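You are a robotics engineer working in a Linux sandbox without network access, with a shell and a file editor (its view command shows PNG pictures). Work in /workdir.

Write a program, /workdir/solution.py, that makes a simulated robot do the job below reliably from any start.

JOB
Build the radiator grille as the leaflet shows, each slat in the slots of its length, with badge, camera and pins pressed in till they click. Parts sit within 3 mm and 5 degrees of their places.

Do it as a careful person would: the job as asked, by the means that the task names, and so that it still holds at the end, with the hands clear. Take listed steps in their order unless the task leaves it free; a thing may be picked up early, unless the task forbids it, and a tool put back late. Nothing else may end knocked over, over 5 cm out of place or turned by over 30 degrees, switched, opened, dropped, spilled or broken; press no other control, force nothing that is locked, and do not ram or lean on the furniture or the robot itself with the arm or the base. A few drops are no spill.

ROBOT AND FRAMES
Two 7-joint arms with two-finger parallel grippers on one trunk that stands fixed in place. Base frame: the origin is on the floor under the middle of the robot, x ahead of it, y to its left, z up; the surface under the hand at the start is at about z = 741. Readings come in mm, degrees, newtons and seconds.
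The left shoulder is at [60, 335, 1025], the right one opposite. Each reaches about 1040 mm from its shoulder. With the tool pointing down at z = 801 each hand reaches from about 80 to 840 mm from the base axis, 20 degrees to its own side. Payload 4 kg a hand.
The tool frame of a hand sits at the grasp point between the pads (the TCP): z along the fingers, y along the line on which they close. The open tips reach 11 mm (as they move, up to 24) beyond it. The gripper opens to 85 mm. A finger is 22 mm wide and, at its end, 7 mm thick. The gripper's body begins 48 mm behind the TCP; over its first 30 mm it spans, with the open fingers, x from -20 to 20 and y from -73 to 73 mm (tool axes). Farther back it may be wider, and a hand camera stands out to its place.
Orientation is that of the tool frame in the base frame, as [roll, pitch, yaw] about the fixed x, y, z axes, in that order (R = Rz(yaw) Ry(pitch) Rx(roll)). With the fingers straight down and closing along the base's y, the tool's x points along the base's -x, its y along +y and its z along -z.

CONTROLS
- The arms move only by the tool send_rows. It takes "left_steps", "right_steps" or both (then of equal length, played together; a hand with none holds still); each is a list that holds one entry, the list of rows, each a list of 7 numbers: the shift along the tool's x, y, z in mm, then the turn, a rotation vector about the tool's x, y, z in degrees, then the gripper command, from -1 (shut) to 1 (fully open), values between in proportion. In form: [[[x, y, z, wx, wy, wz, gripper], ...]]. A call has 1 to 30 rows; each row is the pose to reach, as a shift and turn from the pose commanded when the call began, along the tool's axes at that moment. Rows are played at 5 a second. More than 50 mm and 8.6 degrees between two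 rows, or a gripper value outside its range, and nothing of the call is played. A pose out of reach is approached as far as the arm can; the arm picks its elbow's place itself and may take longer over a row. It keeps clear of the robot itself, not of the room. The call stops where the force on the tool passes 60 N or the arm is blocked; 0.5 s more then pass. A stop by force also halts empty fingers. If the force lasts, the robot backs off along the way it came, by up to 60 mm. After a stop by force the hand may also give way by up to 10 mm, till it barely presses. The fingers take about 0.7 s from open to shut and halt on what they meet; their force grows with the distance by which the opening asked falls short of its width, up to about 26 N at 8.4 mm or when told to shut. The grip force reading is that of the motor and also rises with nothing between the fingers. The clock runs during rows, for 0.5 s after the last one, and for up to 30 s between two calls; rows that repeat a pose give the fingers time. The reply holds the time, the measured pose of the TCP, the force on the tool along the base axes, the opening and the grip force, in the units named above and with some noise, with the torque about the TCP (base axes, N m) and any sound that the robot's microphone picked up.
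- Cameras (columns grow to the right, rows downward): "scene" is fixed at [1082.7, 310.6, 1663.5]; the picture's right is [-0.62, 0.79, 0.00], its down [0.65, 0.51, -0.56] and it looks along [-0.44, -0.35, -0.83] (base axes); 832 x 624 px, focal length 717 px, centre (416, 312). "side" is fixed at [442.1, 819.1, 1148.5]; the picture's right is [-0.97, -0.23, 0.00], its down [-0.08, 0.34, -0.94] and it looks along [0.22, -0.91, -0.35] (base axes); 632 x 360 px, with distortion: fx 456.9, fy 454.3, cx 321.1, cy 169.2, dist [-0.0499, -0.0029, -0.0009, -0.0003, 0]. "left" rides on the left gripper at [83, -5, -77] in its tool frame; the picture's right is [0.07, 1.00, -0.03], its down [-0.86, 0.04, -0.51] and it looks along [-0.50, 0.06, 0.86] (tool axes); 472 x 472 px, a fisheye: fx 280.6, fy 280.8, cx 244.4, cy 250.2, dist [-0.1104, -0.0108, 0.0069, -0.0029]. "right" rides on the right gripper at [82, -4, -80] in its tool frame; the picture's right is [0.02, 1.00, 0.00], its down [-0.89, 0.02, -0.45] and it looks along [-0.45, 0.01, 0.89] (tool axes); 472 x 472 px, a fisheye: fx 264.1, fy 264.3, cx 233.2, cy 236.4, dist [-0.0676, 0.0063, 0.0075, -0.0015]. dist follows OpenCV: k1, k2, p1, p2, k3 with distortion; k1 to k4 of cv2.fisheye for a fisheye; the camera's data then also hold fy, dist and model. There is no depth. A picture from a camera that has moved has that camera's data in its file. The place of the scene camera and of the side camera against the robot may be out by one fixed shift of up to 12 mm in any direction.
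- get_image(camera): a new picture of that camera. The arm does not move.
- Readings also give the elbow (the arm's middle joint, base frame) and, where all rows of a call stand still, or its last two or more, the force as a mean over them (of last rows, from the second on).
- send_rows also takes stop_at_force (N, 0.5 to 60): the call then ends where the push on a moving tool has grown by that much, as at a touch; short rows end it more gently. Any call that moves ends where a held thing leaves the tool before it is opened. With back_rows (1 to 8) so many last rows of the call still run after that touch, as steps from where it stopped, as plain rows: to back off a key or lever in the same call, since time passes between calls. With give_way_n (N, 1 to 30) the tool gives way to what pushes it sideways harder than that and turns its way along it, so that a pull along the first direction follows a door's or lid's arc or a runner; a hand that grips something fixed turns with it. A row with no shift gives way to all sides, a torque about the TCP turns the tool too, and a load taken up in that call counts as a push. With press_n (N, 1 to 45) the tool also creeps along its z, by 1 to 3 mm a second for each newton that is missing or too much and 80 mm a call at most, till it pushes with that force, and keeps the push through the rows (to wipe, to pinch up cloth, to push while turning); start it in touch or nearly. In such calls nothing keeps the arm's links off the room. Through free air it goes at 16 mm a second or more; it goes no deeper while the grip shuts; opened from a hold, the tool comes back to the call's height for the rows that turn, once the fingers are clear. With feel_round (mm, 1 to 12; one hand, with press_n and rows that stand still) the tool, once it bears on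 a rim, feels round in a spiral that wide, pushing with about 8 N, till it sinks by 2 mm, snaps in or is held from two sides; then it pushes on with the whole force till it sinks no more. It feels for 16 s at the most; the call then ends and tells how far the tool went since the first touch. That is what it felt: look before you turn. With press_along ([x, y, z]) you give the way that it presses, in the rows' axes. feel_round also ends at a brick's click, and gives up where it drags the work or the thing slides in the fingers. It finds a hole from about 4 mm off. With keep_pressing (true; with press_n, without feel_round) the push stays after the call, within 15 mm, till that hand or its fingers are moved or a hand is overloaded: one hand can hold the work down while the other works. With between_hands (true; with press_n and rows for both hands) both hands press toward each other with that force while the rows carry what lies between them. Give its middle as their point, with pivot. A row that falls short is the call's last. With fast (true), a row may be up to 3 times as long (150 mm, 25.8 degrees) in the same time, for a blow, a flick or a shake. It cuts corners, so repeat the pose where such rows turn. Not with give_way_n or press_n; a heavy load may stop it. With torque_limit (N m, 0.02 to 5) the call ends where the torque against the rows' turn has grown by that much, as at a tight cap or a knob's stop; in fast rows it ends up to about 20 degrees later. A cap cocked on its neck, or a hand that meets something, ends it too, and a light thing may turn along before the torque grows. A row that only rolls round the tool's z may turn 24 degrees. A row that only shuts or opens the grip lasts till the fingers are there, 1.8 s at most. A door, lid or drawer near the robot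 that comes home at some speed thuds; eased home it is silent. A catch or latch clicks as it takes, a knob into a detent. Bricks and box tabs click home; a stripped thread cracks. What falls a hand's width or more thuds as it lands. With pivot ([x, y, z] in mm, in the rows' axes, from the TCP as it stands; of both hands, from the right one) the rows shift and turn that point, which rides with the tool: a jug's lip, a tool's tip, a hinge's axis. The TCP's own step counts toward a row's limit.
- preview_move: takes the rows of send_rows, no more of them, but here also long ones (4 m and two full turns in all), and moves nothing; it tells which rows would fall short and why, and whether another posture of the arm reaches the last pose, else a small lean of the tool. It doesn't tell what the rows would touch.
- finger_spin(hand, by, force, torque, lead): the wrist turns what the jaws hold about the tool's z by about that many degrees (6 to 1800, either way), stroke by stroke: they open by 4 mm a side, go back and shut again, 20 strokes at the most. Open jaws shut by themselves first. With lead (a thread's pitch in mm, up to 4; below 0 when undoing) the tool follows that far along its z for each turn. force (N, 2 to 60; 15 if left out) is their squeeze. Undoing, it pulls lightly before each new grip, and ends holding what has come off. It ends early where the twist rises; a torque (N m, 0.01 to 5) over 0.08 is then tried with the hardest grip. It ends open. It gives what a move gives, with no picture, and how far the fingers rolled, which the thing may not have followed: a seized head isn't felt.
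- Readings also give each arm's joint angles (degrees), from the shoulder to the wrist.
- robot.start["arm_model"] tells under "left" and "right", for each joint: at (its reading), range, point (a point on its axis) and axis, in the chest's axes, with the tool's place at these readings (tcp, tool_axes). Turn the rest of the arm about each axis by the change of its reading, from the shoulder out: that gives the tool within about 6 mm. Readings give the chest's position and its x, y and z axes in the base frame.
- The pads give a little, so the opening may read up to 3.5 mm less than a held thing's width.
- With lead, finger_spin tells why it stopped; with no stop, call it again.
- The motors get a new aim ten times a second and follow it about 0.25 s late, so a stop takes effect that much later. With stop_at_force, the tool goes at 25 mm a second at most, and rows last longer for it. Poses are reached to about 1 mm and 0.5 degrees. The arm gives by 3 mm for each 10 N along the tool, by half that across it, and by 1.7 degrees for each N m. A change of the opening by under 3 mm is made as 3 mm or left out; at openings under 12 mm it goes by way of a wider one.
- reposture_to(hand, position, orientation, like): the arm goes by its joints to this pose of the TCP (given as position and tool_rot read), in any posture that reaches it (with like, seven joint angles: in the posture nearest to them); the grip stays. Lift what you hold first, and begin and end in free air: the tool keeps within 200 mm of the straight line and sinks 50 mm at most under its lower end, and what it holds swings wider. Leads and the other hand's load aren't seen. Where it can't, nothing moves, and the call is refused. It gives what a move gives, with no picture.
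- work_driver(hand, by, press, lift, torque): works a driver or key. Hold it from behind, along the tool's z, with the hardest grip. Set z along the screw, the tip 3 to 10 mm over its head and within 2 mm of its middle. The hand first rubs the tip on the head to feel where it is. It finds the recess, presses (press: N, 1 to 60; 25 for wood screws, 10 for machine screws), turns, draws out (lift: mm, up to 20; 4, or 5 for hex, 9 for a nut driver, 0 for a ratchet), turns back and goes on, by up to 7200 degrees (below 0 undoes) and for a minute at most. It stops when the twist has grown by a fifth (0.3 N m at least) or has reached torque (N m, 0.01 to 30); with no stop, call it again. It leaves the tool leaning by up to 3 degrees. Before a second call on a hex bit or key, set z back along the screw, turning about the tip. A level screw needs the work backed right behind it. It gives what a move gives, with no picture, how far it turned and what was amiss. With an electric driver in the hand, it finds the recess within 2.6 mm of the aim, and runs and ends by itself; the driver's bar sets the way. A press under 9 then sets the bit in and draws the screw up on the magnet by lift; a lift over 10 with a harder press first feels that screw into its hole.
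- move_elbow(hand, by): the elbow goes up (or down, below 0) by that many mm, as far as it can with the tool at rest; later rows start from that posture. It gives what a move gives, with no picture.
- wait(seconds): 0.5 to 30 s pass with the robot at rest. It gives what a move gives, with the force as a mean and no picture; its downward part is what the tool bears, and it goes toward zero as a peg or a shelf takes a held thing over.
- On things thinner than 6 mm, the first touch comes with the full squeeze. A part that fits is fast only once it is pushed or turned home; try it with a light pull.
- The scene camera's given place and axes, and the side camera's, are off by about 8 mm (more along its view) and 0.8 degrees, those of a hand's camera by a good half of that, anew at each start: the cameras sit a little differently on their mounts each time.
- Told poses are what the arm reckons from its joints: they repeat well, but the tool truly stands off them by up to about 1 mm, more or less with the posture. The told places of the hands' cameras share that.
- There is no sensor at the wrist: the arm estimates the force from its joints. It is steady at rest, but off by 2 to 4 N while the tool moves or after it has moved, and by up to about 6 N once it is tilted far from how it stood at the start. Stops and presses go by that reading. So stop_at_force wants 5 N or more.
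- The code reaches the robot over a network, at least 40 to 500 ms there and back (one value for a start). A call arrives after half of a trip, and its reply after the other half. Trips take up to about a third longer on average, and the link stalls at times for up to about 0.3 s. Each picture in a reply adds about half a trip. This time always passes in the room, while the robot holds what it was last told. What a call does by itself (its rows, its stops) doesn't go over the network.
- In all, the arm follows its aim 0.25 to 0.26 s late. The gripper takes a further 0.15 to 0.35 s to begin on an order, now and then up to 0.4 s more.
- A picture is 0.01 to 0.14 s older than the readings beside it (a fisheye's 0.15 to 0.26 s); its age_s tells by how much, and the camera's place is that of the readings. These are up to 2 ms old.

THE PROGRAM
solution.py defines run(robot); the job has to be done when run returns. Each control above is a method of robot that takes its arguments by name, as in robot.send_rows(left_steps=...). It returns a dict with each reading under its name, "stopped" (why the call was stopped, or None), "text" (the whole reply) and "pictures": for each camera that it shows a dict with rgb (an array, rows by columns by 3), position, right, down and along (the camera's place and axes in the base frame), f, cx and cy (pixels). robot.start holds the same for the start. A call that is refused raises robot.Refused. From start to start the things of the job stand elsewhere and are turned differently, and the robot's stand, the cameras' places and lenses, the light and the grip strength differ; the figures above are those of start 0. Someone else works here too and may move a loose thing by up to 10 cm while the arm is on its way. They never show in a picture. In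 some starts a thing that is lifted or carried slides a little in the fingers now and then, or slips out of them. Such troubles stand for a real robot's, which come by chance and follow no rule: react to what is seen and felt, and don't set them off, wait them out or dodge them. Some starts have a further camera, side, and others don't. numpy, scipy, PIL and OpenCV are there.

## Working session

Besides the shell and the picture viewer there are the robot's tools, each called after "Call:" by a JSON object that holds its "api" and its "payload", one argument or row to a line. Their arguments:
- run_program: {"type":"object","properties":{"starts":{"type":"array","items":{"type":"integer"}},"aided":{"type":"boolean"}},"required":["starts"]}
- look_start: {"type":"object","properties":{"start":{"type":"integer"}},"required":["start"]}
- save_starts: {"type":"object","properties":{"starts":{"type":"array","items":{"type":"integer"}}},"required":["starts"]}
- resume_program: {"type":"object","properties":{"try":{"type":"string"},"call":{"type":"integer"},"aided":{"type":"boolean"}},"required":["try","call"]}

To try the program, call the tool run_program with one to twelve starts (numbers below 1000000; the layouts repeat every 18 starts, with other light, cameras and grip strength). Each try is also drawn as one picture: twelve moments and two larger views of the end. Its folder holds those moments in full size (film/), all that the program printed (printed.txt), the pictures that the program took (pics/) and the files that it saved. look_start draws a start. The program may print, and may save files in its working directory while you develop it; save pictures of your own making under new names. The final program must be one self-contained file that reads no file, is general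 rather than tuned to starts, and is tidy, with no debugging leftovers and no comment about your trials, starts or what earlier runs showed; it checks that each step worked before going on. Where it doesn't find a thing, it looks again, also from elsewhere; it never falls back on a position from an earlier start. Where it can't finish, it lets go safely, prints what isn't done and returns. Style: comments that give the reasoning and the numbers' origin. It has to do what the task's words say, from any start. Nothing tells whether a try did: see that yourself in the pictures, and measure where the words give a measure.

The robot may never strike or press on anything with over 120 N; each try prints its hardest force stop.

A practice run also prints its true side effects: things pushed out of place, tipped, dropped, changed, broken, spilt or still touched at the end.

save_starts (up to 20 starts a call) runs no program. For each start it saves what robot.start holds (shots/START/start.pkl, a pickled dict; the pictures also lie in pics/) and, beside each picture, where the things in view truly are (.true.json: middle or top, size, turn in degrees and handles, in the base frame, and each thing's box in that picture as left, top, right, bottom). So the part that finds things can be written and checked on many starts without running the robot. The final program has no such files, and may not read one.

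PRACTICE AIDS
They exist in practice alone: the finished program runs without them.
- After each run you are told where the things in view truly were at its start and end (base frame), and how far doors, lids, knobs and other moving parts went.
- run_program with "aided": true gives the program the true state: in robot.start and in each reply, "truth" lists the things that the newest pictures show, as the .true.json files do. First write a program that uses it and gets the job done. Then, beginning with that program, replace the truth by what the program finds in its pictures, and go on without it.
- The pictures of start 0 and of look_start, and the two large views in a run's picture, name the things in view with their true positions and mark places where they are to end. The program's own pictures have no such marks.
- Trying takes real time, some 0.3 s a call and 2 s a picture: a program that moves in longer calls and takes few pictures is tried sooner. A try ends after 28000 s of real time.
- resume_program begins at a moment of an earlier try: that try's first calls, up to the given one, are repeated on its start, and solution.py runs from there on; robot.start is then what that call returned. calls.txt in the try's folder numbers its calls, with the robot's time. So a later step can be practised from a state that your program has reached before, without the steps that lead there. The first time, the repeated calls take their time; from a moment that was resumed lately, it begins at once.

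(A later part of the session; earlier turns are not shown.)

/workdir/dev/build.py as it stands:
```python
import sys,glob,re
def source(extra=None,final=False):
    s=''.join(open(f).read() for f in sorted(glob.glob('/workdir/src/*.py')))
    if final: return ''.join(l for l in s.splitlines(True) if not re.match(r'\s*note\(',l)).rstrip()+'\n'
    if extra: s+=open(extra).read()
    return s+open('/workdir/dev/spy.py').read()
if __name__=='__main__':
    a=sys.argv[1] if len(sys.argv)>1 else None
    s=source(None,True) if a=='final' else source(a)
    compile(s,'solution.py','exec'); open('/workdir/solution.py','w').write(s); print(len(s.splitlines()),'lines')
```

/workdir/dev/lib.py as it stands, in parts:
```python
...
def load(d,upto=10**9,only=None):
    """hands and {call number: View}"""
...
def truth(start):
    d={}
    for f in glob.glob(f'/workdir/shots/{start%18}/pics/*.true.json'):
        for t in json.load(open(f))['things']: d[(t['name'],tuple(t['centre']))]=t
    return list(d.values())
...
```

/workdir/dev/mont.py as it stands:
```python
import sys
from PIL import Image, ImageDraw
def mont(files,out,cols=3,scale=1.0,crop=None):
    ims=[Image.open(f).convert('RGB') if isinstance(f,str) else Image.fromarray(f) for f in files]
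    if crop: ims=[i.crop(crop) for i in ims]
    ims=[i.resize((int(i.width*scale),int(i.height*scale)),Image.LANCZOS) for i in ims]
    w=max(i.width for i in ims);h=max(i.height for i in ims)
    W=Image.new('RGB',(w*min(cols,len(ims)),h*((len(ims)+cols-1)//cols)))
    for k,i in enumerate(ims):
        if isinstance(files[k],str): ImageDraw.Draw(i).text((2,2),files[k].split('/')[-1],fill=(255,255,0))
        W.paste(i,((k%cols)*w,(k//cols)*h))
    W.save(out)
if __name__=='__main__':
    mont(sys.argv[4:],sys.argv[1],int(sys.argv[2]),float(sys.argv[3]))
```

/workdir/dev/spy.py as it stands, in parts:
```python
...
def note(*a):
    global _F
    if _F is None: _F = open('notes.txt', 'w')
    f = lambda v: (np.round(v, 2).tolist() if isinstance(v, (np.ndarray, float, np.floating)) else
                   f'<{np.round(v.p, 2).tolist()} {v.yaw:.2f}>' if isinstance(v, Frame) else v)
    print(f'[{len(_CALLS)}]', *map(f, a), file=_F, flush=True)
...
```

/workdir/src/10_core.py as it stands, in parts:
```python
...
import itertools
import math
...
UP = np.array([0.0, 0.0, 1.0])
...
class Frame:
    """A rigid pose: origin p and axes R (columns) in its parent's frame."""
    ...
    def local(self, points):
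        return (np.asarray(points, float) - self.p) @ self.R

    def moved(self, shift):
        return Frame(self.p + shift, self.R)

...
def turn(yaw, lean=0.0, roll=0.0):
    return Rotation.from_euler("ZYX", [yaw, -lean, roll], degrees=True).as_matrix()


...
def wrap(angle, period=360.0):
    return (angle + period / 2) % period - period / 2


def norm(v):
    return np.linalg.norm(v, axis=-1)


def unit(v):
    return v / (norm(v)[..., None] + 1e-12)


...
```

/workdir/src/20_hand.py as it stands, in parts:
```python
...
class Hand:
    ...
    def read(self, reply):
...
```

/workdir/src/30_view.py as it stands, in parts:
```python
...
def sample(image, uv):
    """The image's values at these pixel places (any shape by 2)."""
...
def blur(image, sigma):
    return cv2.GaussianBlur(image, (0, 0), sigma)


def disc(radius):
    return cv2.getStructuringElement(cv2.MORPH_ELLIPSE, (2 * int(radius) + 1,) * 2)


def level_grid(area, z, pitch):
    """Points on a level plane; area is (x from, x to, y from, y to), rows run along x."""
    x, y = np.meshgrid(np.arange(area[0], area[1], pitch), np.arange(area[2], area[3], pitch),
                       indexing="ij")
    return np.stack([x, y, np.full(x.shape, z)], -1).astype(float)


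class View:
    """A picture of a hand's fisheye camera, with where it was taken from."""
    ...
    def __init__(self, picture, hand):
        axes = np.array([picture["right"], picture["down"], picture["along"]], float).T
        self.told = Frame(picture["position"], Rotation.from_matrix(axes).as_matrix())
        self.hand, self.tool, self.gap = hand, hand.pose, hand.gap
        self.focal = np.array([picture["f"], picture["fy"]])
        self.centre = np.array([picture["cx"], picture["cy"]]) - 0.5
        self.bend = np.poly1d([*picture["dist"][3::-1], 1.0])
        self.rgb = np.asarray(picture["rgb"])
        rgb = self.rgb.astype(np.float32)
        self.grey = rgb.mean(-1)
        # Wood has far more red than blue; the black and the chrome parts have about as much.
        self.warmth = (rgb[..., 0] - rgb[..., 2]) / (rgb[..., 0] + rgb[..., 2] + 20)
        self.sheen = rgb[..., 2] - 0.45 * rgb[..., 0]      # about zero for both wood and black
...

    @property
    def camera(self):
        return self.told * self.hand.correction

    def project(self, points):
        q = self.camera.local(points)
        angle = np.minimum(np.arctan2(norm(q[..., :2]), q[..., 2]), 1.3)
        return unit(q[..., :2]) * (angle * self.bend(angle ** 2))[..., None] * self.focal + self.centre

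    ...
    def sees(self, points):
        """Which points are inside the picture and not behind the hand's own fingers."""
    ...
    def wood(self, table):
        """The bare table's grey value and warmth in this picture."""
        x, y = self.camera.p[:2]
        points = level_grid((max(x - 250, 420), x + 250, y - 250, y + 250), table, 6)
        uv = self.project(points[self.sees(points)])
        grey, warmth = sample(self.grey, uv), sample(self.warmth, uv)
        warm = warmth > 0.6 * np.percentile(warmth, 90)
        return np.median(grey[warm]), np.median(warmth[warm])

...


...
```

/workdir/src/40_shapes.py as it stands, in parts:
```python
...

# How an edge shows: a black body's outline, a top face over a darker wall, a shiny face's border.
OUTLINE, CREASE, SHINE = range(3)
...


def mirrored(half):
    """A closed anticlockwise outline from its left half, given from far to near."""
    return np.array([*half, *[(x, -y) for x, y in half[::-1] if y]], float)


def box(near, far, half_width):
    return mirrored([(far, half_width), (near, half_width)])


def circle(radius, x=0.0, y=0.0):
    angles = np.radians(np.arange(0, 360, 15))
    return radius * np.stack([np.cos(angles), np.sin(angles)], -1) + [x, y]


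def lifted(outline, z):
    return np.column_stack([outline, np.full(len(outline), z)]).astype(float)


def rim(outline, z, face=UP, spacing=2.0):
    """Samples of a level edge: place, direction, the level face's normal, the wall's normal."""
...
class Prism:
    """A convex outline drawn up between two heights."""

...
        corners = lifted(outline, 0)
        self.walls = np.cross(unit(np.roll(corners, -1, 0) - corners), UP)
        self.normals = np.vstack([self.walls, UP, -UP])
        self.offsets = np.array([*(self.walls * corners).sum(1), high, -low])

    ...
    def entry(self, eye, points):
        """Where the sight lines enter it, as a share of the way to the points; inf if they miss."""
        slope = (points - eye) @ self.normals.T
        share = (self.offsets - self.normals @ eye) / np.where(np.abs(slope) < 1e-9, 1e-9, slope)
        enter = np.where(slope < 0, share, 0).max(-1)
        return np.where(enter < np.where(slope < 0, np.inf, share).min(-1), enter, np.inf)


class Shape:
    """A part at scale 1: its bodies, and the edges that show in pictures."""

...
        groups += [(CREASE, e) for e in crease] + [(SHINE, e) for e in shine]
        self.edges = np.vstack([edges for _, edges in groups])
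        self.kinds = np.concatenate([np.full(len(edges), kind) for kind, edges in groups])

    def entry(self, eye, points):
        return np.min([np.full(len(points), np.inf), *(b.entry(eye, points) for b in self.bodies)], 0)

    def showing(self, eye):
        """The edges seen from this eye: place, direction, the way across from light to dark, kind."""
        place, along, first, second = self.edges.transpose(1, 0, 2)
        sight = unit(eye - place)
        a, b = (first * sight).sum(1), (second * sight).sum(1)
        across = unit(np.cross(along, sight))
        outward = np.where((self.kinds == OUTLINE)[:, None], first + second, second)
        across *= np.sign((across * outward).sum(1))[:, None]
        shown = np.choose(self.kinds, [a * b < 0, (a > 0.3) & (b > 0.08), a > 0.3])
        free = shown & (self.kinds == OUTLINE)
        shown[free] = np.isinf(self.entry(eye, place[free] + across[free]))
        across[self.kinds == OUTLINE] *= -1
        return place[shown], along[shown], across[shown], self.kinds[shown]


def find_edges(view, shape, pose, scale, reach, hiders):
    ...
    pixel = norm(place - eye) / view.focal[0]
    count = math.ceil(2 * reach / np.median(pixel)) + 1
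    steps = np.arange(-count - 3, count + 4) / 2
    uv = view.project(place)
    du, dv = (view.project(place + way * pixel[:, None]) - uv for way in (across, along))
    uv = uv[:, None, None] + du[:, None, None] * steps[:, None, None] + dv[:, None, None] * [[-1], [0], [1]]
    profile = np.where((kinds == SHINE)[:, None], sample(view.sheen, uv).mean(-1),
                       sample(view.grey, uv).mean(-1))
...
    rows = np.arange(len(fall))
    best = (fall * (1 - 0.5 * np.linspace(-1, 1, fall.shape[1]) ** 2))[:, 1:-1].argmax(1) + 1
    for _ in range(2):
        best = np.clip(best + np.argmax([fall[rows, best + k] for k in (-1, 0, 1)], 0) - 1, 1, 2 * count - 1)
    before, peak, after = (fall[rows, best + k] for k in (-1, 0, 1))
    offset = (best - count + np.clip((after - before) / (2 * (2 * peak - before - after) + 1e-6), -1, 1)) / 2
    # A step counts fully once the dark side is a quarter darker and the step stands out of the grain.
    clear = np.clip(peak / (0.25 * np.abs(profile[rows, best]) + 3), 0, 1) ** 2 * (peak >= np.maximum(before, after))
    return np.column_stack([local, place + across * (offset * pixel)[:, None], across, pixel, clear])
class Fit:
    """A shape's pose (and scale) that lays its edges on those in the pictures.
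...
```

View /workdir/v/m.png

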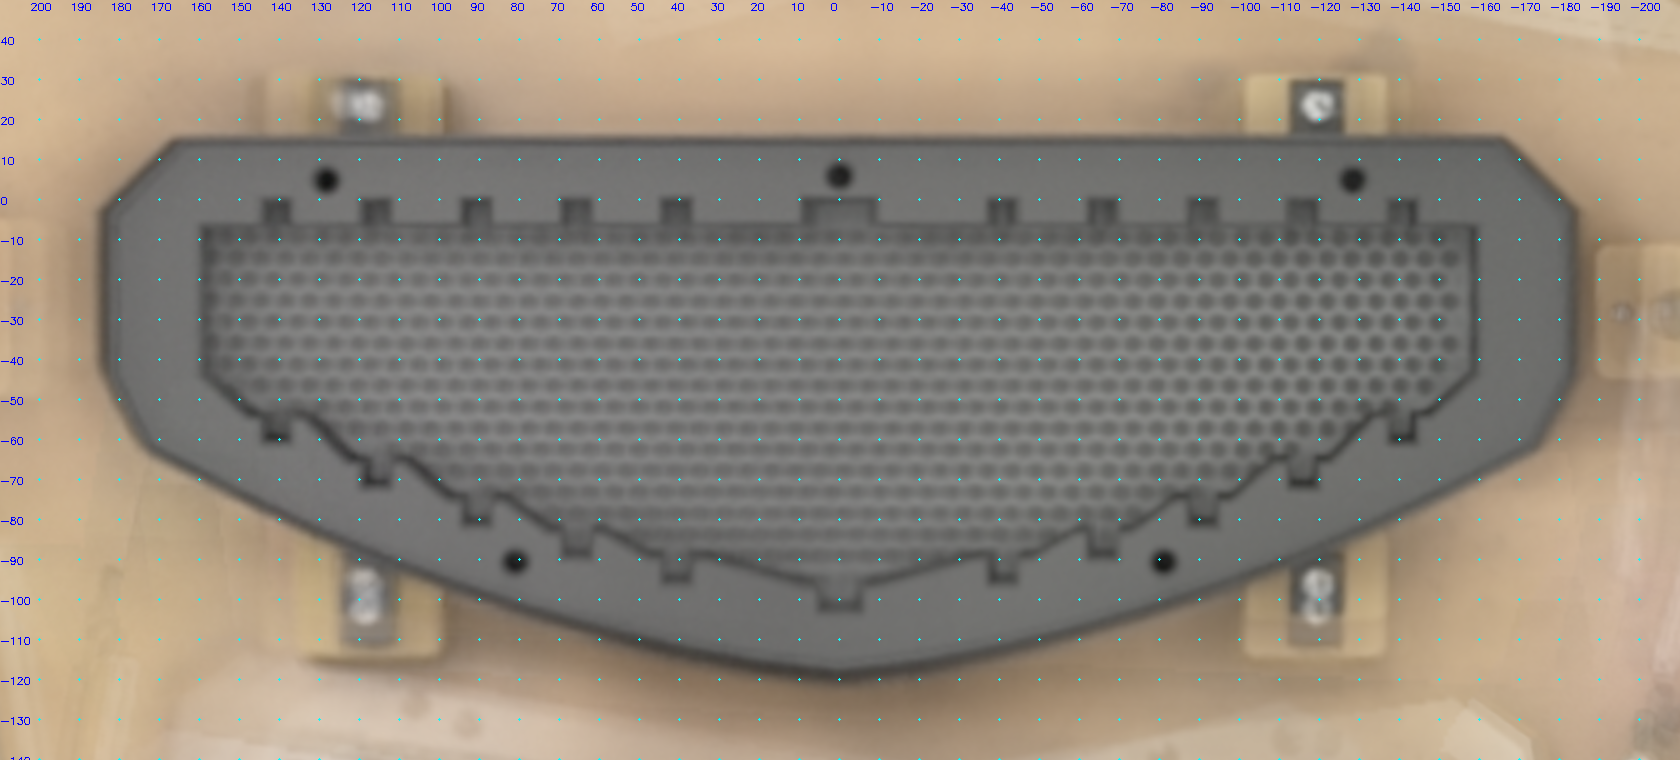

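```bash
cd /workdir && python - <<'E'
p='/workdir/src/40_shapes.py'; s=open(p).read()
s=s.replace('''OUTLINE, CREASE, SHINE = range(3)
''','''OUTLINE, CREASE, SHINE = range(3)
# How a body looks from above: black, mirroring the bright room, or just not like wood.
BLACK, CHROME, GREY = range(3)
''')
s=s.replace('''    def __init__(self, outline, low, high):
        self.outline, self.low, self.high = outline, low, high
''','''    def __init__(self, outline, low, high, tone=BLACK):
        self.outline, self.low, self.high, self.tone = outline, low, high, tone
        self.corners = np.vstack([lifted(outline, low), lifted(outline, high)])
''')
s=s.replace('''    def __init__(self, black=(), other=(), outline=(), crease=(), shine=()):
        self.bodies = [*black, *other]
        groups = [(OUTLINE, e) for e in [*(body.edges() for body in black), *outline]]
''','''    def __init__(self, *bodies, outline=(), crease=(), shine=()):
        self.bodies = bodies
        groups = [(OUTLINE, e) for e in [*(b.edges() for b in bodies if b.tone != CHROME), *outline]]
''')
s=s.replace('''    fall = profile[:, :-6] + profile[:, 1:-5] + profile[:, 2:-4] - profile[:, 4:-2] - profile[:, 5:-1] - profile[:, 6:]
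    fall = blur(fall[:, None, :].reshape(-1, fall.shape[1]).T.copy(), 0.01).T / 3
''','''    fall = cv2.filter2D(profile, -1, np.array([[1, 2, 2, 0, -2, -2, -1]]) / 4)[:, 3:-3]
''')
open(p,'w').write(s)
p='/workdir/src/30_view.py'; s=open(p).read()
s=s.replace('''        return np.median(grey[warm]), np.median(warmth[warm])
''','''        return np.median(grey[warm]), np.median(warmth[warm])

    def tones(self, table):
        """How much each pixel looks black, like chrome, or at all unlike wood (0 to 1)."""
        if self.toned is None:
            level, warm = self.wood(table)
            shade = blur(self.grey, 0.6) / level
            plain = np.clip((0.75 - blur(self.warmth, 0.7) / warm) / 0.35, 0, 1)
            self.toned = [np.maximum(plain * np.clip((0.85 - shade) / 0.3, 0, 1), shade < 0.22),
                          plain * np.clip((shade - 0.3) / 0.3, 0, 1), np.maximum(plain, shade < 0.22)]
        return self.toned
''')
s=s.replace('''# about zero for both wood and black
''','''# about zero for both wood and black
        self.toned = None
''')
open(p,'w').write(s)
E
cat > src/45_parts.py <<'E'
# ----------------------------------------------------------------------------------------------
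# The grille, in mm at scale 1, as measured in close pictures. All parts share one scale.
# ----------------------------------------------------------------------------------------------

# Base coordinates: x away from the robot, origin on the base's top, midway along the line on
# which the far slots end.
BASE_TOP = 23.0
SLAT_LENGTHS = {"longest slat": 95.0, "long slat": 89.0, "medium slat": 81.0, "short slat": 71.0,
                "shortest slat": 60.0}
SLOT_PLAY = 1.3
SLOTS = [(40.0 + 25 * i, length + SLOT_PLAY) for i, length in enumerate(SLAT_LENGTHS.values())]
PIN_HOLES = [(5.5, 0.0), (4.5, 128.0), (4.5, -128.0), (-91.5, 81), (-91.5, -81)]
BASE_OUTLINE = mirrored([(16, 166), (-3, 184.6), (-44, 184.6), (-63, 175), (-88.5, 120), (-104, 80),
                         (-115, 40), (-120.5, 0)])
LUGS = [box(-118, 36, 13) + [0, y] for y in (-119, 119)]     # by which it is screwed to the table


def base_shape():
    far, near = [(0, 9.5), (-6.5, 9.5)], [(-96.5, 5.5), (-103.5, 5.5)]
    for y, length in SLOTS:
        far += [(-6.5, y - 4), (0, y - 4), (0, y + 4), (-6.5, y + 4)]
        near[:0] = [(x - length, y + dy) for x, dy in ((7, 7), (7, 4), (0, 4), (0, -4), (7, -4), (7, -7))]
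    opening = mirrored(far + [(-6.5, 159.5), (-44, 159.5)] + near)
    return Shape(outline=[rim(BASE_OUTLINE, 2.5, spacing=5)],
                 crease=[rim(opening[::-1], 0), *(rim(circle(3.5, *hole)[::-2], 0) for hole in PIN_HOLES)])


def slat_shape(length):
    end = length / 2
    return Shape(Prism(box(-end, end, 2.7), 2, 9), Prism(box(12 - end, end - 12, 4.5), 0, 11),
                 Prism(box(12 - end, end - 12, 4.5), 11, 21, CHROME))


BASE = base_shape()
BAR_BODY = mirrored([(39.5, 15), (38, 19), (34, 20.5), (-33, 20.5), (-37, 19), (-38.5, 15)])
SURROUND_OUTER = mirrored([(63.7, 163), (48, 179.3), (10, 179.3), (-5.5, 171.5), (-12, 160), (-31, 120),
                           (-46.7, 80), (-57, 40), (-62.3, 0)])
SURROUND_INNER = mirrored([(48, 157), (41, 163.7), (14, 163.7), (6, 160), (-14.5, 120), (-31, 80), (-41, 40), (-46, 0)])
SURROUND_X = -53.2
SURROUND = Shape(shine=[rim(SURROUND_OUTER, 11, spacing=4), rim(SURROUND_INNER[::-1], 11, spacing=4),
                        *(rim(circle(3.5, x - SURROUND_X, y)[::-1], 11) for x, y in PIN_HOLES)])
# A loose part's origin is under its middle, at its lowest point.
SHAPES = {name: slat_shape(length) for name, length in SLAT_LENGTHS.items()} | {
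    "centre bar": Shape(Prism(BAR_BODY, 0, 18.5, GREY), Prism(box(0, 51, 8.2), 2, 9), Prism(box(-51, 0, 4.3), 2, 9)),
    "pin": Shape(Prism(circle(6), 18, 28), Prism(circle(2.5)[::2], 0, 18)),
    "camera": Shape(Prism(circle(8), 10, 21, GREY), Prism(circle(4.5)[::2], 0, 10, GREY)),
    "badge": Shape(Prism(circle(17), 10, 19, GREY), Prism(circle(3.5)[::2], 0, 10, GREY)),
}


E
cat > src/50_chart.py <<'E'
# ----------------------------------------------------------------------------------------------
# The table from above
# ----------------------------------------------------------------------------------------------

class Blob:
    """A patch of a chart: its middle, the yaw of its long axis, and its sizes."""

    def __init__(self, points, pitch):
        self.points = points
        along = np.linalg.eigh(np.cov(points.T))[1][:, 1]
        self.yaw = wrap(math.degrees(math.atan2(along[1], along[0])), 180)
        axes = turn(self.yaw)[:2, :2]
        low, high = (points @ axes).min(0), (points @ axes).max(0)
        self.middle = axes @ (low + high) / 2
        self.length, self.width = high - low + pitch


def around(points, margin):
    low, high = np.min(points, 0) - margin, np.max(points, 0) + margin
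    return low[0], high[0], low[1], high[1]


class Chart:
    """Pictures merged into maps from straight above; each spot comes from the steepest views."""

    def __init__(self, views, table, area, pitch):
        self.views, self.table, self.pitch = views, table, pitch
        self.points, self.layers = level_grid(area, table, pitch), {}

    def layer(self, height):
        """The three tones at this height over the table; -1 where no picture shows the spot."""
        if height not in self.layers:
            points = self.points + height * UP
            total = np.zeros((4, *points.shape[:2]), np.float32)
            for view in self.views:
                weight = np.clip(unit(view.camera.p - points)[..., 2] - 0.68, 0, 1) ** 4
                near = weight > 0
                near[near] = view.sees(points[near])
                if near.any():
                    uv = view.project(points[near])
                    total[:3, near] += weight[near] * [sample(t, uv) for t in view.tones(self.table)]
                    total[3, near] += weight[near]
            self.layers[height] = np.where(total[3] > 0, total[:3] / np.maximum(total[3], 1e-30), -1)
        return self.layers[height]

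    def cells(self, points):
        cells = np.rint((points[..., :2] - self.points[0, 0, :2]) / self.pitch).astype(int)
        return tuple(np.clip(cells[..., i], 0, self.points.shape[i] - 1) for i in (0, 1))

    def mask(self, outline, margin=0.0):
        """The cells inside an outline that is widened (or narrowed) by the margin."""
        corners = np.int32(16 * (outline[:, 1::-1] - self.points[0, 0, 1::-1]) / self.pitch)
        mask = cv2.fillPoly(np.zeros(self.points.shape[:2], np.uint8), [corners], 1, shift=4)
        return (cv2.dilate if margin > 0 else cv2.erode)(mask, disc(abs(margin) / self.pitch)) > 0

    def broad(self, mask, width):
        """What is left of a mask without all that is narrower than the width."""
        mask = cv2.morphologyEx(mask.astype(np.uint8), cv2.MORPH_CLOSE, disc(3 / self.pitch))
        return cv2.morphologyEx(mask, cv2.MORPH_OPEN, disc(width / 2 / self.pitch)) > 0

    def blobs(self, mask, join=0.0):
        """Connected patches, with gaps of up to join mm bridged."""
        count, labels = cv2.connectedComponents(cv2.dilate(mask.astype(np.uint8), disc(join / 2 / self.pitch)))
        points, labels = self.points[mask][:, :2], labels[mask]
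        return [Blob(points[labels == i], self.pitch) for i in range(1, count)
                if np.sum(labels == i) * self.pitch ** 2 > 60]


class Thing:
    """A loose part where it was last seen."""

    def __init__(self, kind, pose, likeness=1.0):
        self.kind, self.pose, self.likeness = kind, pose, likeness


@functools.cache
def stencil(kind, rest):
    """A part from above as it rests: its axes and height, its top's points with their tones, and a ring round it."""
    shape, axes = SHAPES[kind], turn(0, *rest)
    corners = np.vstack([body.corners for body in shape.bodies]) @ axes.T
    low, high = corners.min(0), corners.max(0)
    pose = Frame([*-(low + high)[:2] / 2, -low[2]], axes)
    if rest == (0, 0) and kind in ("pin", "camera", "badge"):
        pose = pose.moved(6 * UP)
    grid = level_grid((-60, 61, -30, 31), 0, 1.5)
    eye, points = pose.local(1e5 * UP), pose.local(grid.reshape(-1, 3))
    entries = np.array([body.entry(eye, points) for body in shape.bodies])
    inside = np.isfinite(entries.min(0))
    top = np.column_stack([grid.reshape(-1, 3)[inside, :2], 1e5 * (1 - entries.min(0)[inside])])
    tones = np.array([body.tone for body in shape.bodies])[entries.argmin(0)[inside]]
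    distance = cv2.distanceTransform(np.uint8(~inside).reshape(grid.shape[:2]), cv2.DIST_L2, 3)
    return pose, top, tones, grid[(distance > 3.5) & (distance < 4.5)]


def match(chart, kind, rest, scale, spots, yaws, stride):
    """The best place for a stencil: the area that it explains, its likeness, the spot, the yaw."""
    _, top, tones, _ = stencil(kind, rest)
    top, tones = top[::stride] * scale, tones[::stride]
    heights, index = np.unique(np.rint(top[:, 2] / 4).astype(int) * 4, return_inverse=True)
    layers = np.maximum([chart.layer(h) for h in heights], 0)
    likeness = np.array([layers[index, tones, *chart.cells(spots[:, None] + (top @ turn(yaw).T)[:, :2])].mean(1)
                         for yaw in yaws])
    i, j = np.unravel_index(likeness.argmax(), likeness.shape)
    return (likeness[i, j] - 0.5) * len(top) * stride, likeness[i, j], spots[j], yaws[i]


def identify(views, table, scale, blob):
    """The part, and its way of resting, that explains most of a patch; None if none looks like it."""
    chart, found = Chart(views, table, around(blob.points, 20), 0.75), []
    spots = blob.points[::max(1, len(blob.points) // 300)]
    for kind in SHAPES:
        for rest in [(0, 0)] + [(0, 90)] * (kind in SLAT_LENGTHS):
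            top = stencil(kind, rest)[1]
            if not 0.5 * blob.length < np.ptp(top[:, 0]) * scale + 3 < blob.length + 30:
                continue
            yaws = np.arange(0, 360, 4.0)
            yaws = blob.yaw + yaws[(np.abs(wrap(yaws, 180)) < 9) | (blob.length < 2.2 * blob.width)]
            _, _, spot, yaw = match(chart, kind, rest, scale, spots, yaws, 1 + len(top) // 150 * 2)
            fine = spot + level_grid((-3, 3.1, -3, 3.1), 0, 0.75).reshape(-1, 3)[:, :2]
            found.append((*match(chart, kind, rest, scale, fine, np.add.outer([yaw, yaw + 180], range(-3, 4)).ravel(), 1), kind, rest))
    if not found:
        return None
    _, likeness, spot, yaw, kind, rest = max(found, key=lambda entry: entry[0])
    pose, _, _, ring = stencil(kind, rest)
    place = Frame([*spot, table], turn(yaw))
    crowded = np.abs(chart.layer(8)[GREY][chart.cells(place(ring * scale))]).mean()
    if likeness < 0.6 or crowded > 0.4:
        return None
    return Thing(kind, place * Frame(pose.p * scale, pose.R), likeness)


def find_things(chart, scale, known):
    """The loose parts on the table, leaving out the floor, the leaflet and the known mask."""
    low, high = chart.layer(8)[GREY], chart.layer(24)[GREY]
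    known = known | (cv2.dilate(np.uint8(chart.broad(np.abs(low) > 0.4, 60)), disc(4 / chart.pitch)) > 0)
    blobs = chart.blobs(((low > 0.5) | (high > 0.5)) & ~known, 3)
    things = [identify(chart.views, chart.table, scale, blob) for blob in blobs if blob.length < 200]
    return [thing for thing in things if thing]


def find_base(chart):
    """The base is the big dark patch on which its outline and slots fit best."""
    fits = []
    for blob in chart.blobs(chart.broad(chart.layer(24)[BLACK] > 0.2, 60)):
        scale = blob.length / np.ptp(BASE_OUTLINE[:, 1])
        if 0.8 < scale < 1.35:
            axes = turn(wrap(blob.yaw + 90, 180))
            middle = (BASE_OUTLINE[:, 0].min() + BASE_OUTLINE[:, 0].max()) / 2
            guess = Frame([*blob.middle, chart.table] + axes @ [-middle, 0, BASE_TOP] * scale, axes)
            fits.append(Fit(chart.views, BASE, guess, scale, (5, 5, 1, 0, 0, 3, 3), (8, 5, 3, 2, 1.5)))
    return max(fits, key=lambda fit: fit.score, default=None)


def find_surround(chart, scale):
    """Slides and turns the ring over the chart: chrome on it, none to either side of it."""
    edges = np.vstack([rim(SURROUND_OUTER, 0), rim(SURROUND_INNER[::-1], 0)])
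    half, best = int(205 * scale / chart.pitch), (0, None)
    chrome = np.maximum(chart.layer(12)[CHROME], 0)
    for yaw in range(-180, 180, 2):
        kernel = np.zeros((2 * half + 1,) * 2, np.float32)
        for aside, sign in ((-4, 1), (7, -1)):
            cells = (edges[:, 0] + aside * edges[:, 3]) @ turn(yaw).T * scale / chart.pitch
            np.add.at(kernel, tuple(np.round(cells[:, :2].T).astype(int) + half), sign / len(edges))
        score = cv2.filter2D(chrome, -1, kernel, borderType=cv2.BORDER_CONSTANT)
        if score.max() > best[0]:
            best = score.max(), Frame(chart.points.reshape(-1, 3)[score.argmax()], turn(yaw))
    if best[0] < 0.4:
        return None
    return Fit(chart.views, SURROUND, best[1], scale, (5, 5, 0, 0, 0, 3), (6, 3, 2))


E
sed -i 's/^import itertools/import functools\nimport itertools/' src/10_core.py
cat >> dev/lib.py <<'E'
def survey(s):
    H,V=pickle.load(open(f'/tmp/sv{s}.pkl','rb'))
    for v in V.values(): v.sheen=v.rgb[...,2]-np.float32(.45)*v.rgb[...,0]; v.toned=None
    return [v for v in V.values() if v.gap>50],np.mean([h.table for h in H.values()])
E
cat > dev/t_find.py <<'E'
from lib import *
ims=[]
for s in (1,2,4,5,8,9,13,14):
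    vs,table=survey(s)
    t=time.time(); c=Chart(vs,table,(330,960,-760,640),1.5)
    b=find_base(c); t1=time.time()
    T=truth(s); sur=[t for t in T if 'surround' in t['name']][0]; pin=[t for t in T if 'pin' in t['name']][0]
    f=find_surround(c,b.scale); t2=time.time()
    known=c.mask(f.pose(lifted(SURROUND_OUTER,0)*b.scale),7)
    for o in (BASE_OUTLINE,*LUGS): known|=c.mask(b.pose(lifted(o,0)*b.scale),7)
    th=find_things(c,b.scale,known)
    print(s,'scale',round(b.scale,4),round(sur['size'][0]/363,4),'h',round((b.pose.p[2]-table)/b.scale,2),'score',round(b.score,2),'sur',f.pose.p[:2]-sur['centre'][:2],round(f.score,2),np.diff([t,t1,t2,time.time()]),len(th))
    out=[]
    for x in th:
        t=min(T,key=lambda t:norm(x.pose.p[:2]-t['centre'][:2])); d=norm(x.pose.p[:2]-t['centre'][:2])
        out.append(f"{x.kind}{'' if x.pose.R[2,2]>.9 else ' LYING'} {x.likeness:.2f}"+((f" d{d:.1f}"+('' if x.kind in t['name'] else ' !!'+t['name'])) if d<15 else f' {x.pose.p[:2].round()}'))
    print('   ',' | '.join(sorted(out)))
    ims.append(np.ascontiguousarray(np.uint8(255*np.stack([np.clip(c.layer(8)[2],0,1),np.clip(c.layer(24)[2],0,1),known],-1))[::-1,::-1]))
mont(ims,'/workdir/v/m.png',2,.8)
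E
cd dev && python t_find.py
```

```text
1 scale 1.097 1.0854 h 22.05 score 0.88 sur [-0.88 -1.67] 0.61 [1.35 3.17 8.47] 18
    badge 1.00 d1.1 | camera 0.98 d1.0 | centre bar 0.94 d0.6 | long slat 0.80 d0.6 | long slat 0.86 d0.2 | longest slat 0.83 d0.6 | longest slat 0.83 d0.9 | medium slat 0.79 d0.6 | medium slat 0.79 d0.7 | pin 0.63 [ 747. -340.] | pin 0.69 [ 744. -305.] | pin 0.74 d1.8 | pin 0.75 d2.0 | pin 0.77 [ 750. -374.] | short slat 0.81 d0.8 | short slat 0.82 d0.9 | shortest slat 0.69 d0.0 | shortest slat 0.76 d2.5
2 scale 1.0093 1.0 h 22.35 score 0.84 sur [-1.01 -0.27] 0.72 [1.25 3.61 8.03] 18
    badge 1.00 d0.6 | camera 0.91 d1.8 | centre bar 0.61 d9.5 !!longest slat | centre bar 0.93 d2.0 | long slat 0.74 d0.4 | long slat 0.78 d1.3 | longest slat 0.75 d0.2 | medium slat 0.76 d1.6 | medium slat 0.81 d0.8 | pin 0.62 [ 723. -408.] | pin 0.64 d1.2 | pin 0.65 [ 724. -376.] | pin 0.68 d1.3 | pin 0.93 [ 672. -233.] | short slat 0.73 d0.5 | short slat 0.77 d0.2 | shortest slat 0.63 d0.9 | shortest slat 0.79 d1.2
4 scale 1.1589 1.1488 h 22.57 score 0.87 sur [-0.48  1.26] 0.66 [1.19 3.37 8.55] 18
    badge 1.00 d1.3 | camera 0.96 d1.6 | centre bar 0.95 d1.2 | long slat 0.82 d1.2 | long slat 0.86 d0.0 | longest slat 0.84 d0.6 | longest slat 0.88 d0.0 | medium slat 0.78 d2.2 | medium slat 0.80 d1.5 | pin 0.73 d1.8 | pin 0.75 [ 706. -407.] | pin 0.75 d2.2 | pin 0.76 [ 705. -449.] | pin 0.82 [ 704. -485.] | short slat 0.84 d1.4 | short slat 0.89 d0.6 | shortest slat 0.74 d1.5 | shortest slat 0.76 d1.0
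5 scale 1.0086 1.0 h 22.51 score 0.93 sur [-0.2 -0.6] 0.71 [1.36 3.45 6.75] 19
    badge 1.00 [962. 522.] | badge 1.00 d0.7 | camera 0.97 d1.7 | centre bar 0.93 d2.5 | long slat 0.78 d0.6 | long slat 0.78 d0.9 | longest slat 0.80 d0.6 | longest slat 0.83 d0.6 | medium slat 0.76 d1.2 | medium slat 0.77 d2.5 | pin 0.67 [ 734. -330.] | pin 0.70 [ 736. -361.] | pin 0.72 [ 737. -393.] | pin 0.76 d1.2 | pin 0.80 d2.5 | short slat 0.73 d0.5 | short slat 0.83 d0.5 | shortest slat 0.70 d0.6 | shortest slat 0.78 d0.6
8 scale 1.1157 1.1047 h 22.33 score 0.91 sur [-1.7  1.2] 0.68 [ 1.26  3.29 10.  ] 18
    badge 0.84 [945. 552.] | camera 0.90 d1.2 | centre bar 0.93 d1.1 | long slat 0.74 d1.4 | long slat 0.82 d0.8 | longest slat 0.86 d0.4 | longest slat 0.88 d0.8 | medium slat 0.76 d2.0 | medium slat 0.77 d1.0 | pin 0.61 [ 746. -307.] | pin 0.61 [ 748. -342.] | pin 0.72 d1.5 | pin 0.73 [ 751. -377.] | pin 0.74 d0.9 | short slat 0.72 d0.4 | short slat 0.76 d0.9 | shortest slat 0.68 d0.4 | shortest slat 0.71 d1.3
9 scale 1.0121 1.0028 h 22.48 score 0.9 sur [-0.55 -0.28] 0.68 [1.29 3.53 8.59] 18
    badge 1.00 d1.3 | camera 0.70 [ 722. -330.] | camera 0.70 [ 723. -362.] | camera 0.71 d1.1 !!push pin | camera 0.73 [ 725. -396.] | camera 0.75 d2.1 !!push pin | camera 0.99 d1.2 | centre bar 0.93 d3.3 | long slat 0.84 d1.0 | long slat 0.86 d0.2 | longest slat 0.82 d0.9 | longest slat 0.93 d0.9 | medium slat 0.82 d1.1 | medium slat 0.86 d0.0 | short slat 0.85 d0.5 | short slat 0.87 d1.4 | shortest slat 0.74 d1.3 | shortest slat 0.75 d1.9
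13 scale 1.0853 1.0744 h 22.36 score 0.89 sur [-0.85  0.57] 0.7 [1.38 3.73 8.09] 17
    badge 0.68 [962. 511.] | badge 1.00 d1.5 | camera 0.88 d2.2 | centre bar 0.93 d1.7 | longest slat 0.74 d1.1 | longest slat 0.76 d0.4 | medium slat 0.69 d2.5 | medium slat 0.71 d0.8 !!long slat | medium slat 0.73 d1.1 !!long slat | medium slat 0.76 d2.5 | pin 0.60 [ 750. -378.] | pin 0.60 d1.1 | pin 0.61 [ 752. -412.] | short slat 0.73 d0.5 | short slat 0.78 d0.6 | shortest slat 0.62 d0.8 | shortest slat 0.69 d0.4
14 scale 1.1608 1.1515 h 22.61 score 0.86 sur [-1.18  1.02] 0.7 [1.35 3.53 8.96] 18
    badge 1.00 d0.9 | camera 0.95 d1.1 | centre bar 0.96 d1.1 | long slat 0.76 d1.0 | long slat 0.81 d1.5 | longest slat 0.77 d0.6 | longest slat 0.85 d0.6 | medium slat 0.82 d0.2 | medium slat 0.82 d0.8 | pin 0.61 [ 730. -348.] | pin 0.66 d1.3 | pin 0.69 [ 732. -384.] | pin 0.72 [ 734. -421.] | pin 0.75 d2.5 | short slat 0.77 d0.8 | short slat 0.80 d1.4 | shortest slat 0.72 d0.5 | shortest slat 0.74 d0.6
```

```bash
cd /workdir/dev && cat > t_tones.py <<'E'
from lib import *
ims=[]
for s,i in ((13,0),(13,8),(9,8),(14,2)):
    vs,table=survey(s); v=vs[i if i<6 else i+5]
    t=v.tones(table); print(s,v.wood(table))
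    ims+=[np.vstack([v.rgb,np.uint8(255*np.stack(t,-1))])]
mont(ims,'/workdir/v/m.png',4,.9)
E
python t_tones.py
```

```text
13 (np.float32(190.89731), np.float32(0.2375325))
13 (np.float32(162.01562), np.float32(0.24166179))
9 (np.float32(125.42643), np.float32(0.3814644))
14 (np.float32(139.5052), np.float32(0.17586812))
```

View /workdir/v/m.png

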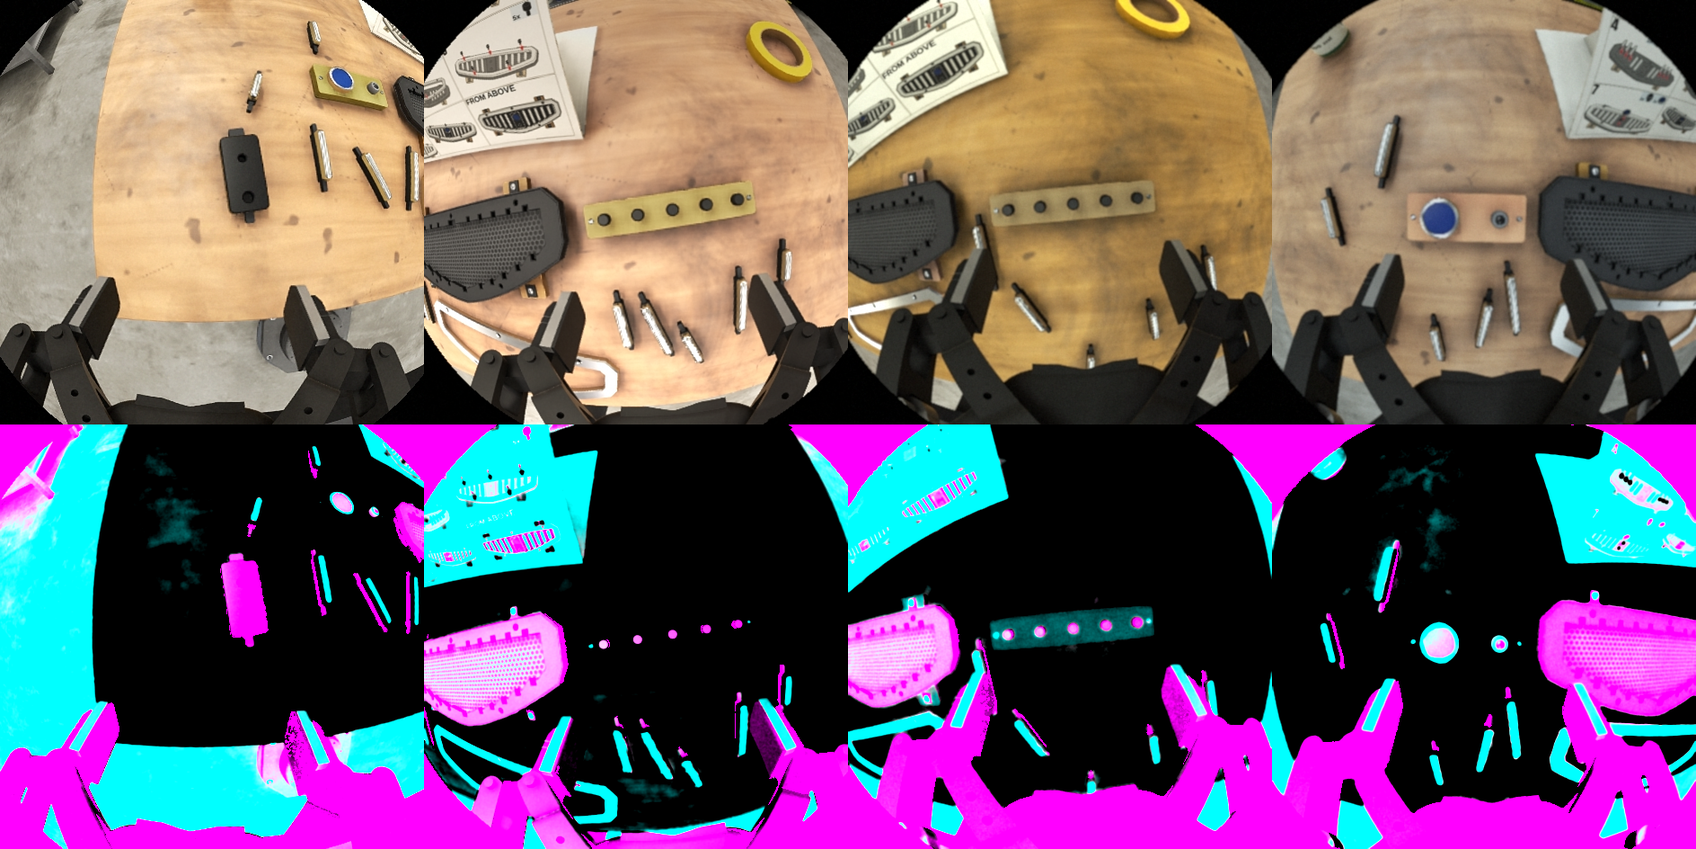

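```bash
cd /workdir && python - <<'E'
p='/workdir/src/30_view.py'; s=open(p).read()
a=s.index('    def tones(self'); b=s.index('        return self.toned')
s=s[:a]+'''    def tones(self, table):
        """How much each pixel looks black, like chrome, like either, or blue (0 to 1)."""
        if self.toned is None:
            level, warm = self.wood(table)
            shade, warmth = blur(self.grey, 0.6) / level, blur(self.warmth, 0.7)
            plain = np.clip((0.72 - warmth / warm) / 0.3, 0, 1)
            # Shadows are dark too, but stay warm: only the fringe of what is plain counts as black.
            black = np.clip((1.2 - shade * (1 + warmth / warm)) / 0.4, 0, 1)
            black *= cv2.dilate(np.maximum(plain, shade < 0.25) * black, disc(2))
            self.toned = [black, plain * np.clip((shade - 0.35) / 0.3, 0, 1), np.maximum(plain, black),
                          np.clip(-warmth / 0.08, 0, 1)]
'''+s[b:]
open(p,'w').write(s)
p='/workdir/src/40_shapes.py'; s=open(p).read()
s=s.replace('''# How a body looks from above: black, mirroring the bright room, or just not like wood.
BLACK, CHROME, GREY = range(3)''','''# How a body looks from above, in the order of View.tones.
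BLACK, CHROME, GREY, BLUE = range(4)''')
open(p,'w').write(s)
p='/workdir/src/45_parts.py'; s=open(p).read()
s=s.replace('''Shape(Prism(circle(17), 10, 19, GREY), Prism(circle(3.5)[::2], 0, 10, GREY)),''','''Shape(Prism(circle(18), 10, 18, CHROME), Prism(circle(14), 18, 19, BLUE),
                   Prism(circle(3.5)[::2], 0, 10, CHROME)),''')
open(p,'w').write(s)
p='/workdir/src/50_chart.py'; s=open(p).read()
s=s.replace('The three tones at','The tones at').replace('np.zeros((4, *points','np.zeros((5, *points').replace('total[:3, near]','total[:4, near]').replace('total[3, near]','total[4, near]').replace('np.where(total[3] > 0, total[:3] / np.maximum(total[3], 1e-30), -1)','np.where(total[4] > 0, total[:4] / np.maximum(total[4], 1e-30), -1)')
a=s.index('def find_surround')
s=s[:a]+'''def find_pattern(chart, layer, edges, scale, yaws):
    """Slides and turns outlines over a layer, which is to be full inside them and empty outside."""
    half, best = int((norm(edges[:, 0]).max() + 10) * scale / chart.pitch), (0, None)
    for yaw in yaws:
        kernel = np.zeros((2 * half + 1,) * 2, np.float32)
        for aside, sign in ((-3.5, 1), (7, -1)):
            cells = (edges[:, 0] + aside * edges[:, 3]) @ turn(yaw).T * scale / chart.pitch
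            np.add.at(kernel, tuple(np.rint(cells[:, :2].T).astype(int) + half), sign / len(edges))
        score = cv2.filter2D(np.maximum(layer, 0), -1, kernel, borderType=cv2.BORDER_CONSTANT)
        if score.max() > best[0]:
            best = score.max(), Frame(chart.points.reshape(-1, 3)[score.argmax()], turn(yaw))
    note("pattern", best[0], best[1])
    return best[1] if best[0] > 0.4 else None


def find_surround(chart, scale):
    edges = np.vstack([rim(SURROUND_OUTER, 0), rim(SURROUND_INNER[::-1], 0)])
    pose = find_pattern(chart, chart.layer(12)[CHROME], edges, scale, range(-180, 180, 2))
    return pose and Fit(chart.views, SURROUND, pose, scale, (5, 5, 0, 0, 0, 3), (6, 3, 2)).pose


def find_rack(chart, rack, scale, yaw):
    """The parts that stand in a rack, which is screwed down in line with the base."""
    heads = [SHAPES[kind].bodies[0] for kind, _ in rack]
    edges = np.vstack([rim(head.outline + [0, y], 0, spacing=9) for head, (_, y) in zip(heads, rack)])
    layer = chart.layer(round(heads[0].high * scale) + 4)
    pose = find_pattern(chart, np.maximum(layer[BLACK], layer[BLUE]), edges, scale, (yaw, yaw + 180))
    return [Thing(kind, Frame(pose(np.multiply([0, y, RACK_FLOOR], scale)), turn(yaw)))
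            for kind, y in rack if pose]


'''
open(p,'w').write(s)
p='/workdir/src/45_parts.py'; s=open(p).read()
s=s.rstrip()+'''
RACKS = [[("pin", 32.0 * k) for k in range(-2, 3)], [("camera", -28.0), ("badge", 28.0)]]
RACK_FLOOR = 6.0


'''
open(p,'w').write(s)
E
cat > dev/t_find.py <<'E'
from lib import *
ims=[]
for s in (1,2,4,5,8,9,13,14):
    vs,table=survey(s)
    t=time.time(); c=Chart(vs,table,(330,960,-760,640),2)
    b=find_base(c); t1=time.time()
    T=truth(s); sur=[t for t in T if 'surround' in t['name']][0]; pin=[t for t in T if 'pin' in t['name']][0]
    f=find_surround(c,b.scale); t2=time.time()
    known=c.mask(f(lifted(SURROUND_OUTER,0)*b.scale),7)
    for o in (BASE_OUTLINE,*LUGS): known|=c.mask(b.pose(lifted(o,0)*b.scale),7)
    rk=[x for r in RACKS for x in find_rack(c,r,b.scale,b.pose.yaw)]
    for x in rk: known|=c.mask(x.pose(lifted(box(-22,22,24),0)*b.scale),3)
    th=rk+find_things(c,b.scale,known)
    print(s,'scale',round(b.scale,4),round(sur['size'][0]/363,4),'h',round((b.pose.p[2]-table)/b.scale,2),'score',round(b.score,2),'sur',f.p[:2]-sur['centre'][:2],np.diff([t,t1,t2,time.time()]),len(th))
    out=[]
    for x in th:
        t=min(T,key=lambda t:norm(x.pose.p[:2]-t['centre'][:2])); d=norm(x.pose.p[:2]-t['centre'][:2])
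        if not (d<3 and x.kind in t['name'] and x.likeness>.72 and x.pose.R[2,2]>.9) and not (x in rk and d>15): out.append(f"{x.kind}{'' if x.pose.R[2,2]>.9 else ' LYING'} {x.likeness:.2f}"+((f" d{d:.1f}"+('' if x.kind in t['name'] else ' !!'+t['name'])) if d<15 else f' {x.pose.p[:2].round()}'))
    print('   ',' | '.join(sorted(out)))
E
cd dev && python t_find.py
```

```text
Traceback (most recent call last):
  File "/workdir/dev/t_find.py", line 1, in <module>
    from lib import *
  File "/workdir/dev/lib.py", line 7, in <module>
    exec(compile(open(_p).read(),_p,'exec'))
    ~~~~^^^^^^^^^^^^^^^^^^^^^^^^^^^^^^^^^^^^
  File "/tmp/sol_2376.py", line 595, in <module>
    "badge": Shape(Prism(circle(18), 10, 18, CHROME), Prism(circle(14), 18, 19, BLUE),
             ~~~~~^^^^^^^^^^^^^^^^^^^^^^^^^^^^^^^^^^^^^^^^^^^^^^^^^^^^^^^^^^^^^^^^^^^^
  File "/tmp/sol_2376.py", line 463, in __init__
    groups = [(OUTLINE, e) for e in [*(b.edges() for b in bodies if b.tone != CHROME), *outline]]
                                    ^^^^^^^^^^^^^^^^^^^^^^^^^^^^^^^^^^^^^^^^^^^^^^^^^^^^^^^^^^^^
  File "/tmp/sol_2376.py", line 463, in <genexpr>
    groups = [(OUTLINE, e) for e in [*(b.edges() for b in bodies if b.tone != CHROME), *outline]]
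                                       ~~~~~~~^^
  File "/tmp/sol_2376.py", line 448, in edges
    return np.vstack([rim(self.outline, self.high), rim(self.outline, self.low, -UP), upright])
           ~~~~~~~~~^^^^^^^^^^^^^^^^^^^^^^^^^^^^^^^^^^^^^^^^^^^^^^^^^^^^^^^^^^^^^^^^^^^^^^^^^^^
ValueError: all the input arrays must have same number of dimensions, but the array at index 0 has 3 dimension(s) and the array at index 2 has 2 dimension(s)
```

```bash
cd /workdir && python - <<'E'
p='/workdir/src/40_shapes.py'; s=open(p).read()
s=s.replace('''# How an edge shows: a black body's outline, a top face over a darker wall, a shiny face's border.
OUTLINE, CREASE, SHINE = range(3)''','''# How an edge shows: as a dark body's outline, as a top face over a darker wall, as the border of
# a chrome face, or round a dark spot in a light face.
OUTLINE, CREASE, SHINE, SPOT = range(4)''')
a=s.index('    def __init__(self, *bodies'); b=s.index('        self.edges = np.vstack')
s=s[:a]+'''    def __init__(self, *bodies, outline=(), crease=(), shine=(), spot=()):
        self.bodies = bodies
        outline = [*outline, *(body.edges() for body in bodies if body.tone in (BLACK, GREY))]
        groups = [(kind, edges) for kind, group in enumerate((outline, crease, shine, spot))
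                  for edges in group]
'''+s[b:]
s=s.replace("(b > 0.08), a > 0.3])","(b > 0.08), a > 0.3, a > 0.3])")
open(p,'w').write(s)
p='/workdir/src/45_parts.py'; s=open(p).read()
s=s.replace("Prism(circle(3.5)[::2], 0, 10, CHROME)),","Prism(circle(3.5)[::2], 0, 10, CHROME), spot=[rim(circle(14.5)[::-1], 19)]),")
s=s.replace('''rim(SURROUND_INNER[::-1], 11, spacing=4),
                        *(rim(circle(3.5, x - SURROUND_X, y)[::-1], 11) for x, y in PIN_HOLES)])''','''rim(SURROUND_INNER[::-1], 11, spacing=4)],
                 spot=[rim(circle(3.5, x - SURROUND_X, y)[::-1], 11) for x, y in PIN_HOLES])''')
open(p,'w').write(s)
E
cd dev && python t_find.py | sed 's/<.*>//' | tr '\n' ' ' | sed 's/\[0\] pattern//g; s/ \([0-9]* scale\)/\n\1/g'
```

```text
 0.9900000095367432   1.0   0.8500000238418579 
1 scale 1.097 1.0854 h 22.05 score 0.88 sur [-0.88 -1.67] [0.92 2.   9.04] 19     shortest slat 0.65 [927. 565.]  0.8999999761581421   1.0   0.949999988079071 
2 scale 1.0092 1.0 h 22.35 score 0.84 sur [-1.02 -0.27] [0.81 1.83 8.45] 19     camera 1.00 [958. 460.] | centre bar 0.70 d9.8 !!longest slat | shortest slat 0.68 d0.2  1.0   1.0   0.8899999856948853 
4 scale 1.1589 1.1488 h 22.57 score 0.87 sur [-0.48  1.26] [0.78 2.03 8.68] 18       0.9599999785423279   1.0   0.9700000286102295 
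5 scale 1.0086 1.0 h 22.52 score 0.93 sur [-0.23 -0.61] [0.85 1.99 6.83] 19     medium slat 0.84 d0.9 !!long slat | shortest slat 0.82 [961. 530.]  0.9900000095367432   1.0   0.8799999952316284 
8 scale 1.1156 1.1047 h 22.34 score 0.91 sur [-1.69  1.17] [ 0.82  2.15 10.73] 19     shortest slat 0.71 d0.9 | shortest slat LYING 0.74 [940. 547.]  0.9900000095367432   1.0   0.8700000047683716 
9 scale 1.0121 1.0028 h 22.49 score 0.91 sur [-0.57 -0.25] [0.82 1.85 7.8 ] 18     shortest slat LYING 0.78 [939. 522.]  0.9300000071525574   1.0   0.9100000262260437 
13 scale 1.0853 1.0744 h 22.37 score 0.89 sur [-0.85  0.57] [0.86 2.17 7.89] 19     camera 0.97 [953. 505.] | medium slat 0.70 d2.0 | medium slat 0.73 d1.6 !!long slat | medium slat 0.76 d0.9 !!long slat | shortest slat 0.65 d1.1 | shortest slat 0.72 d0.7  0.8999999761581421   1.0   0.9800000190734863 
14 scale 1.1607 1.1515 h 22.62 score 0.86 sur [-1.19  0.99] [0.88 2.09 9.95] 18      
```

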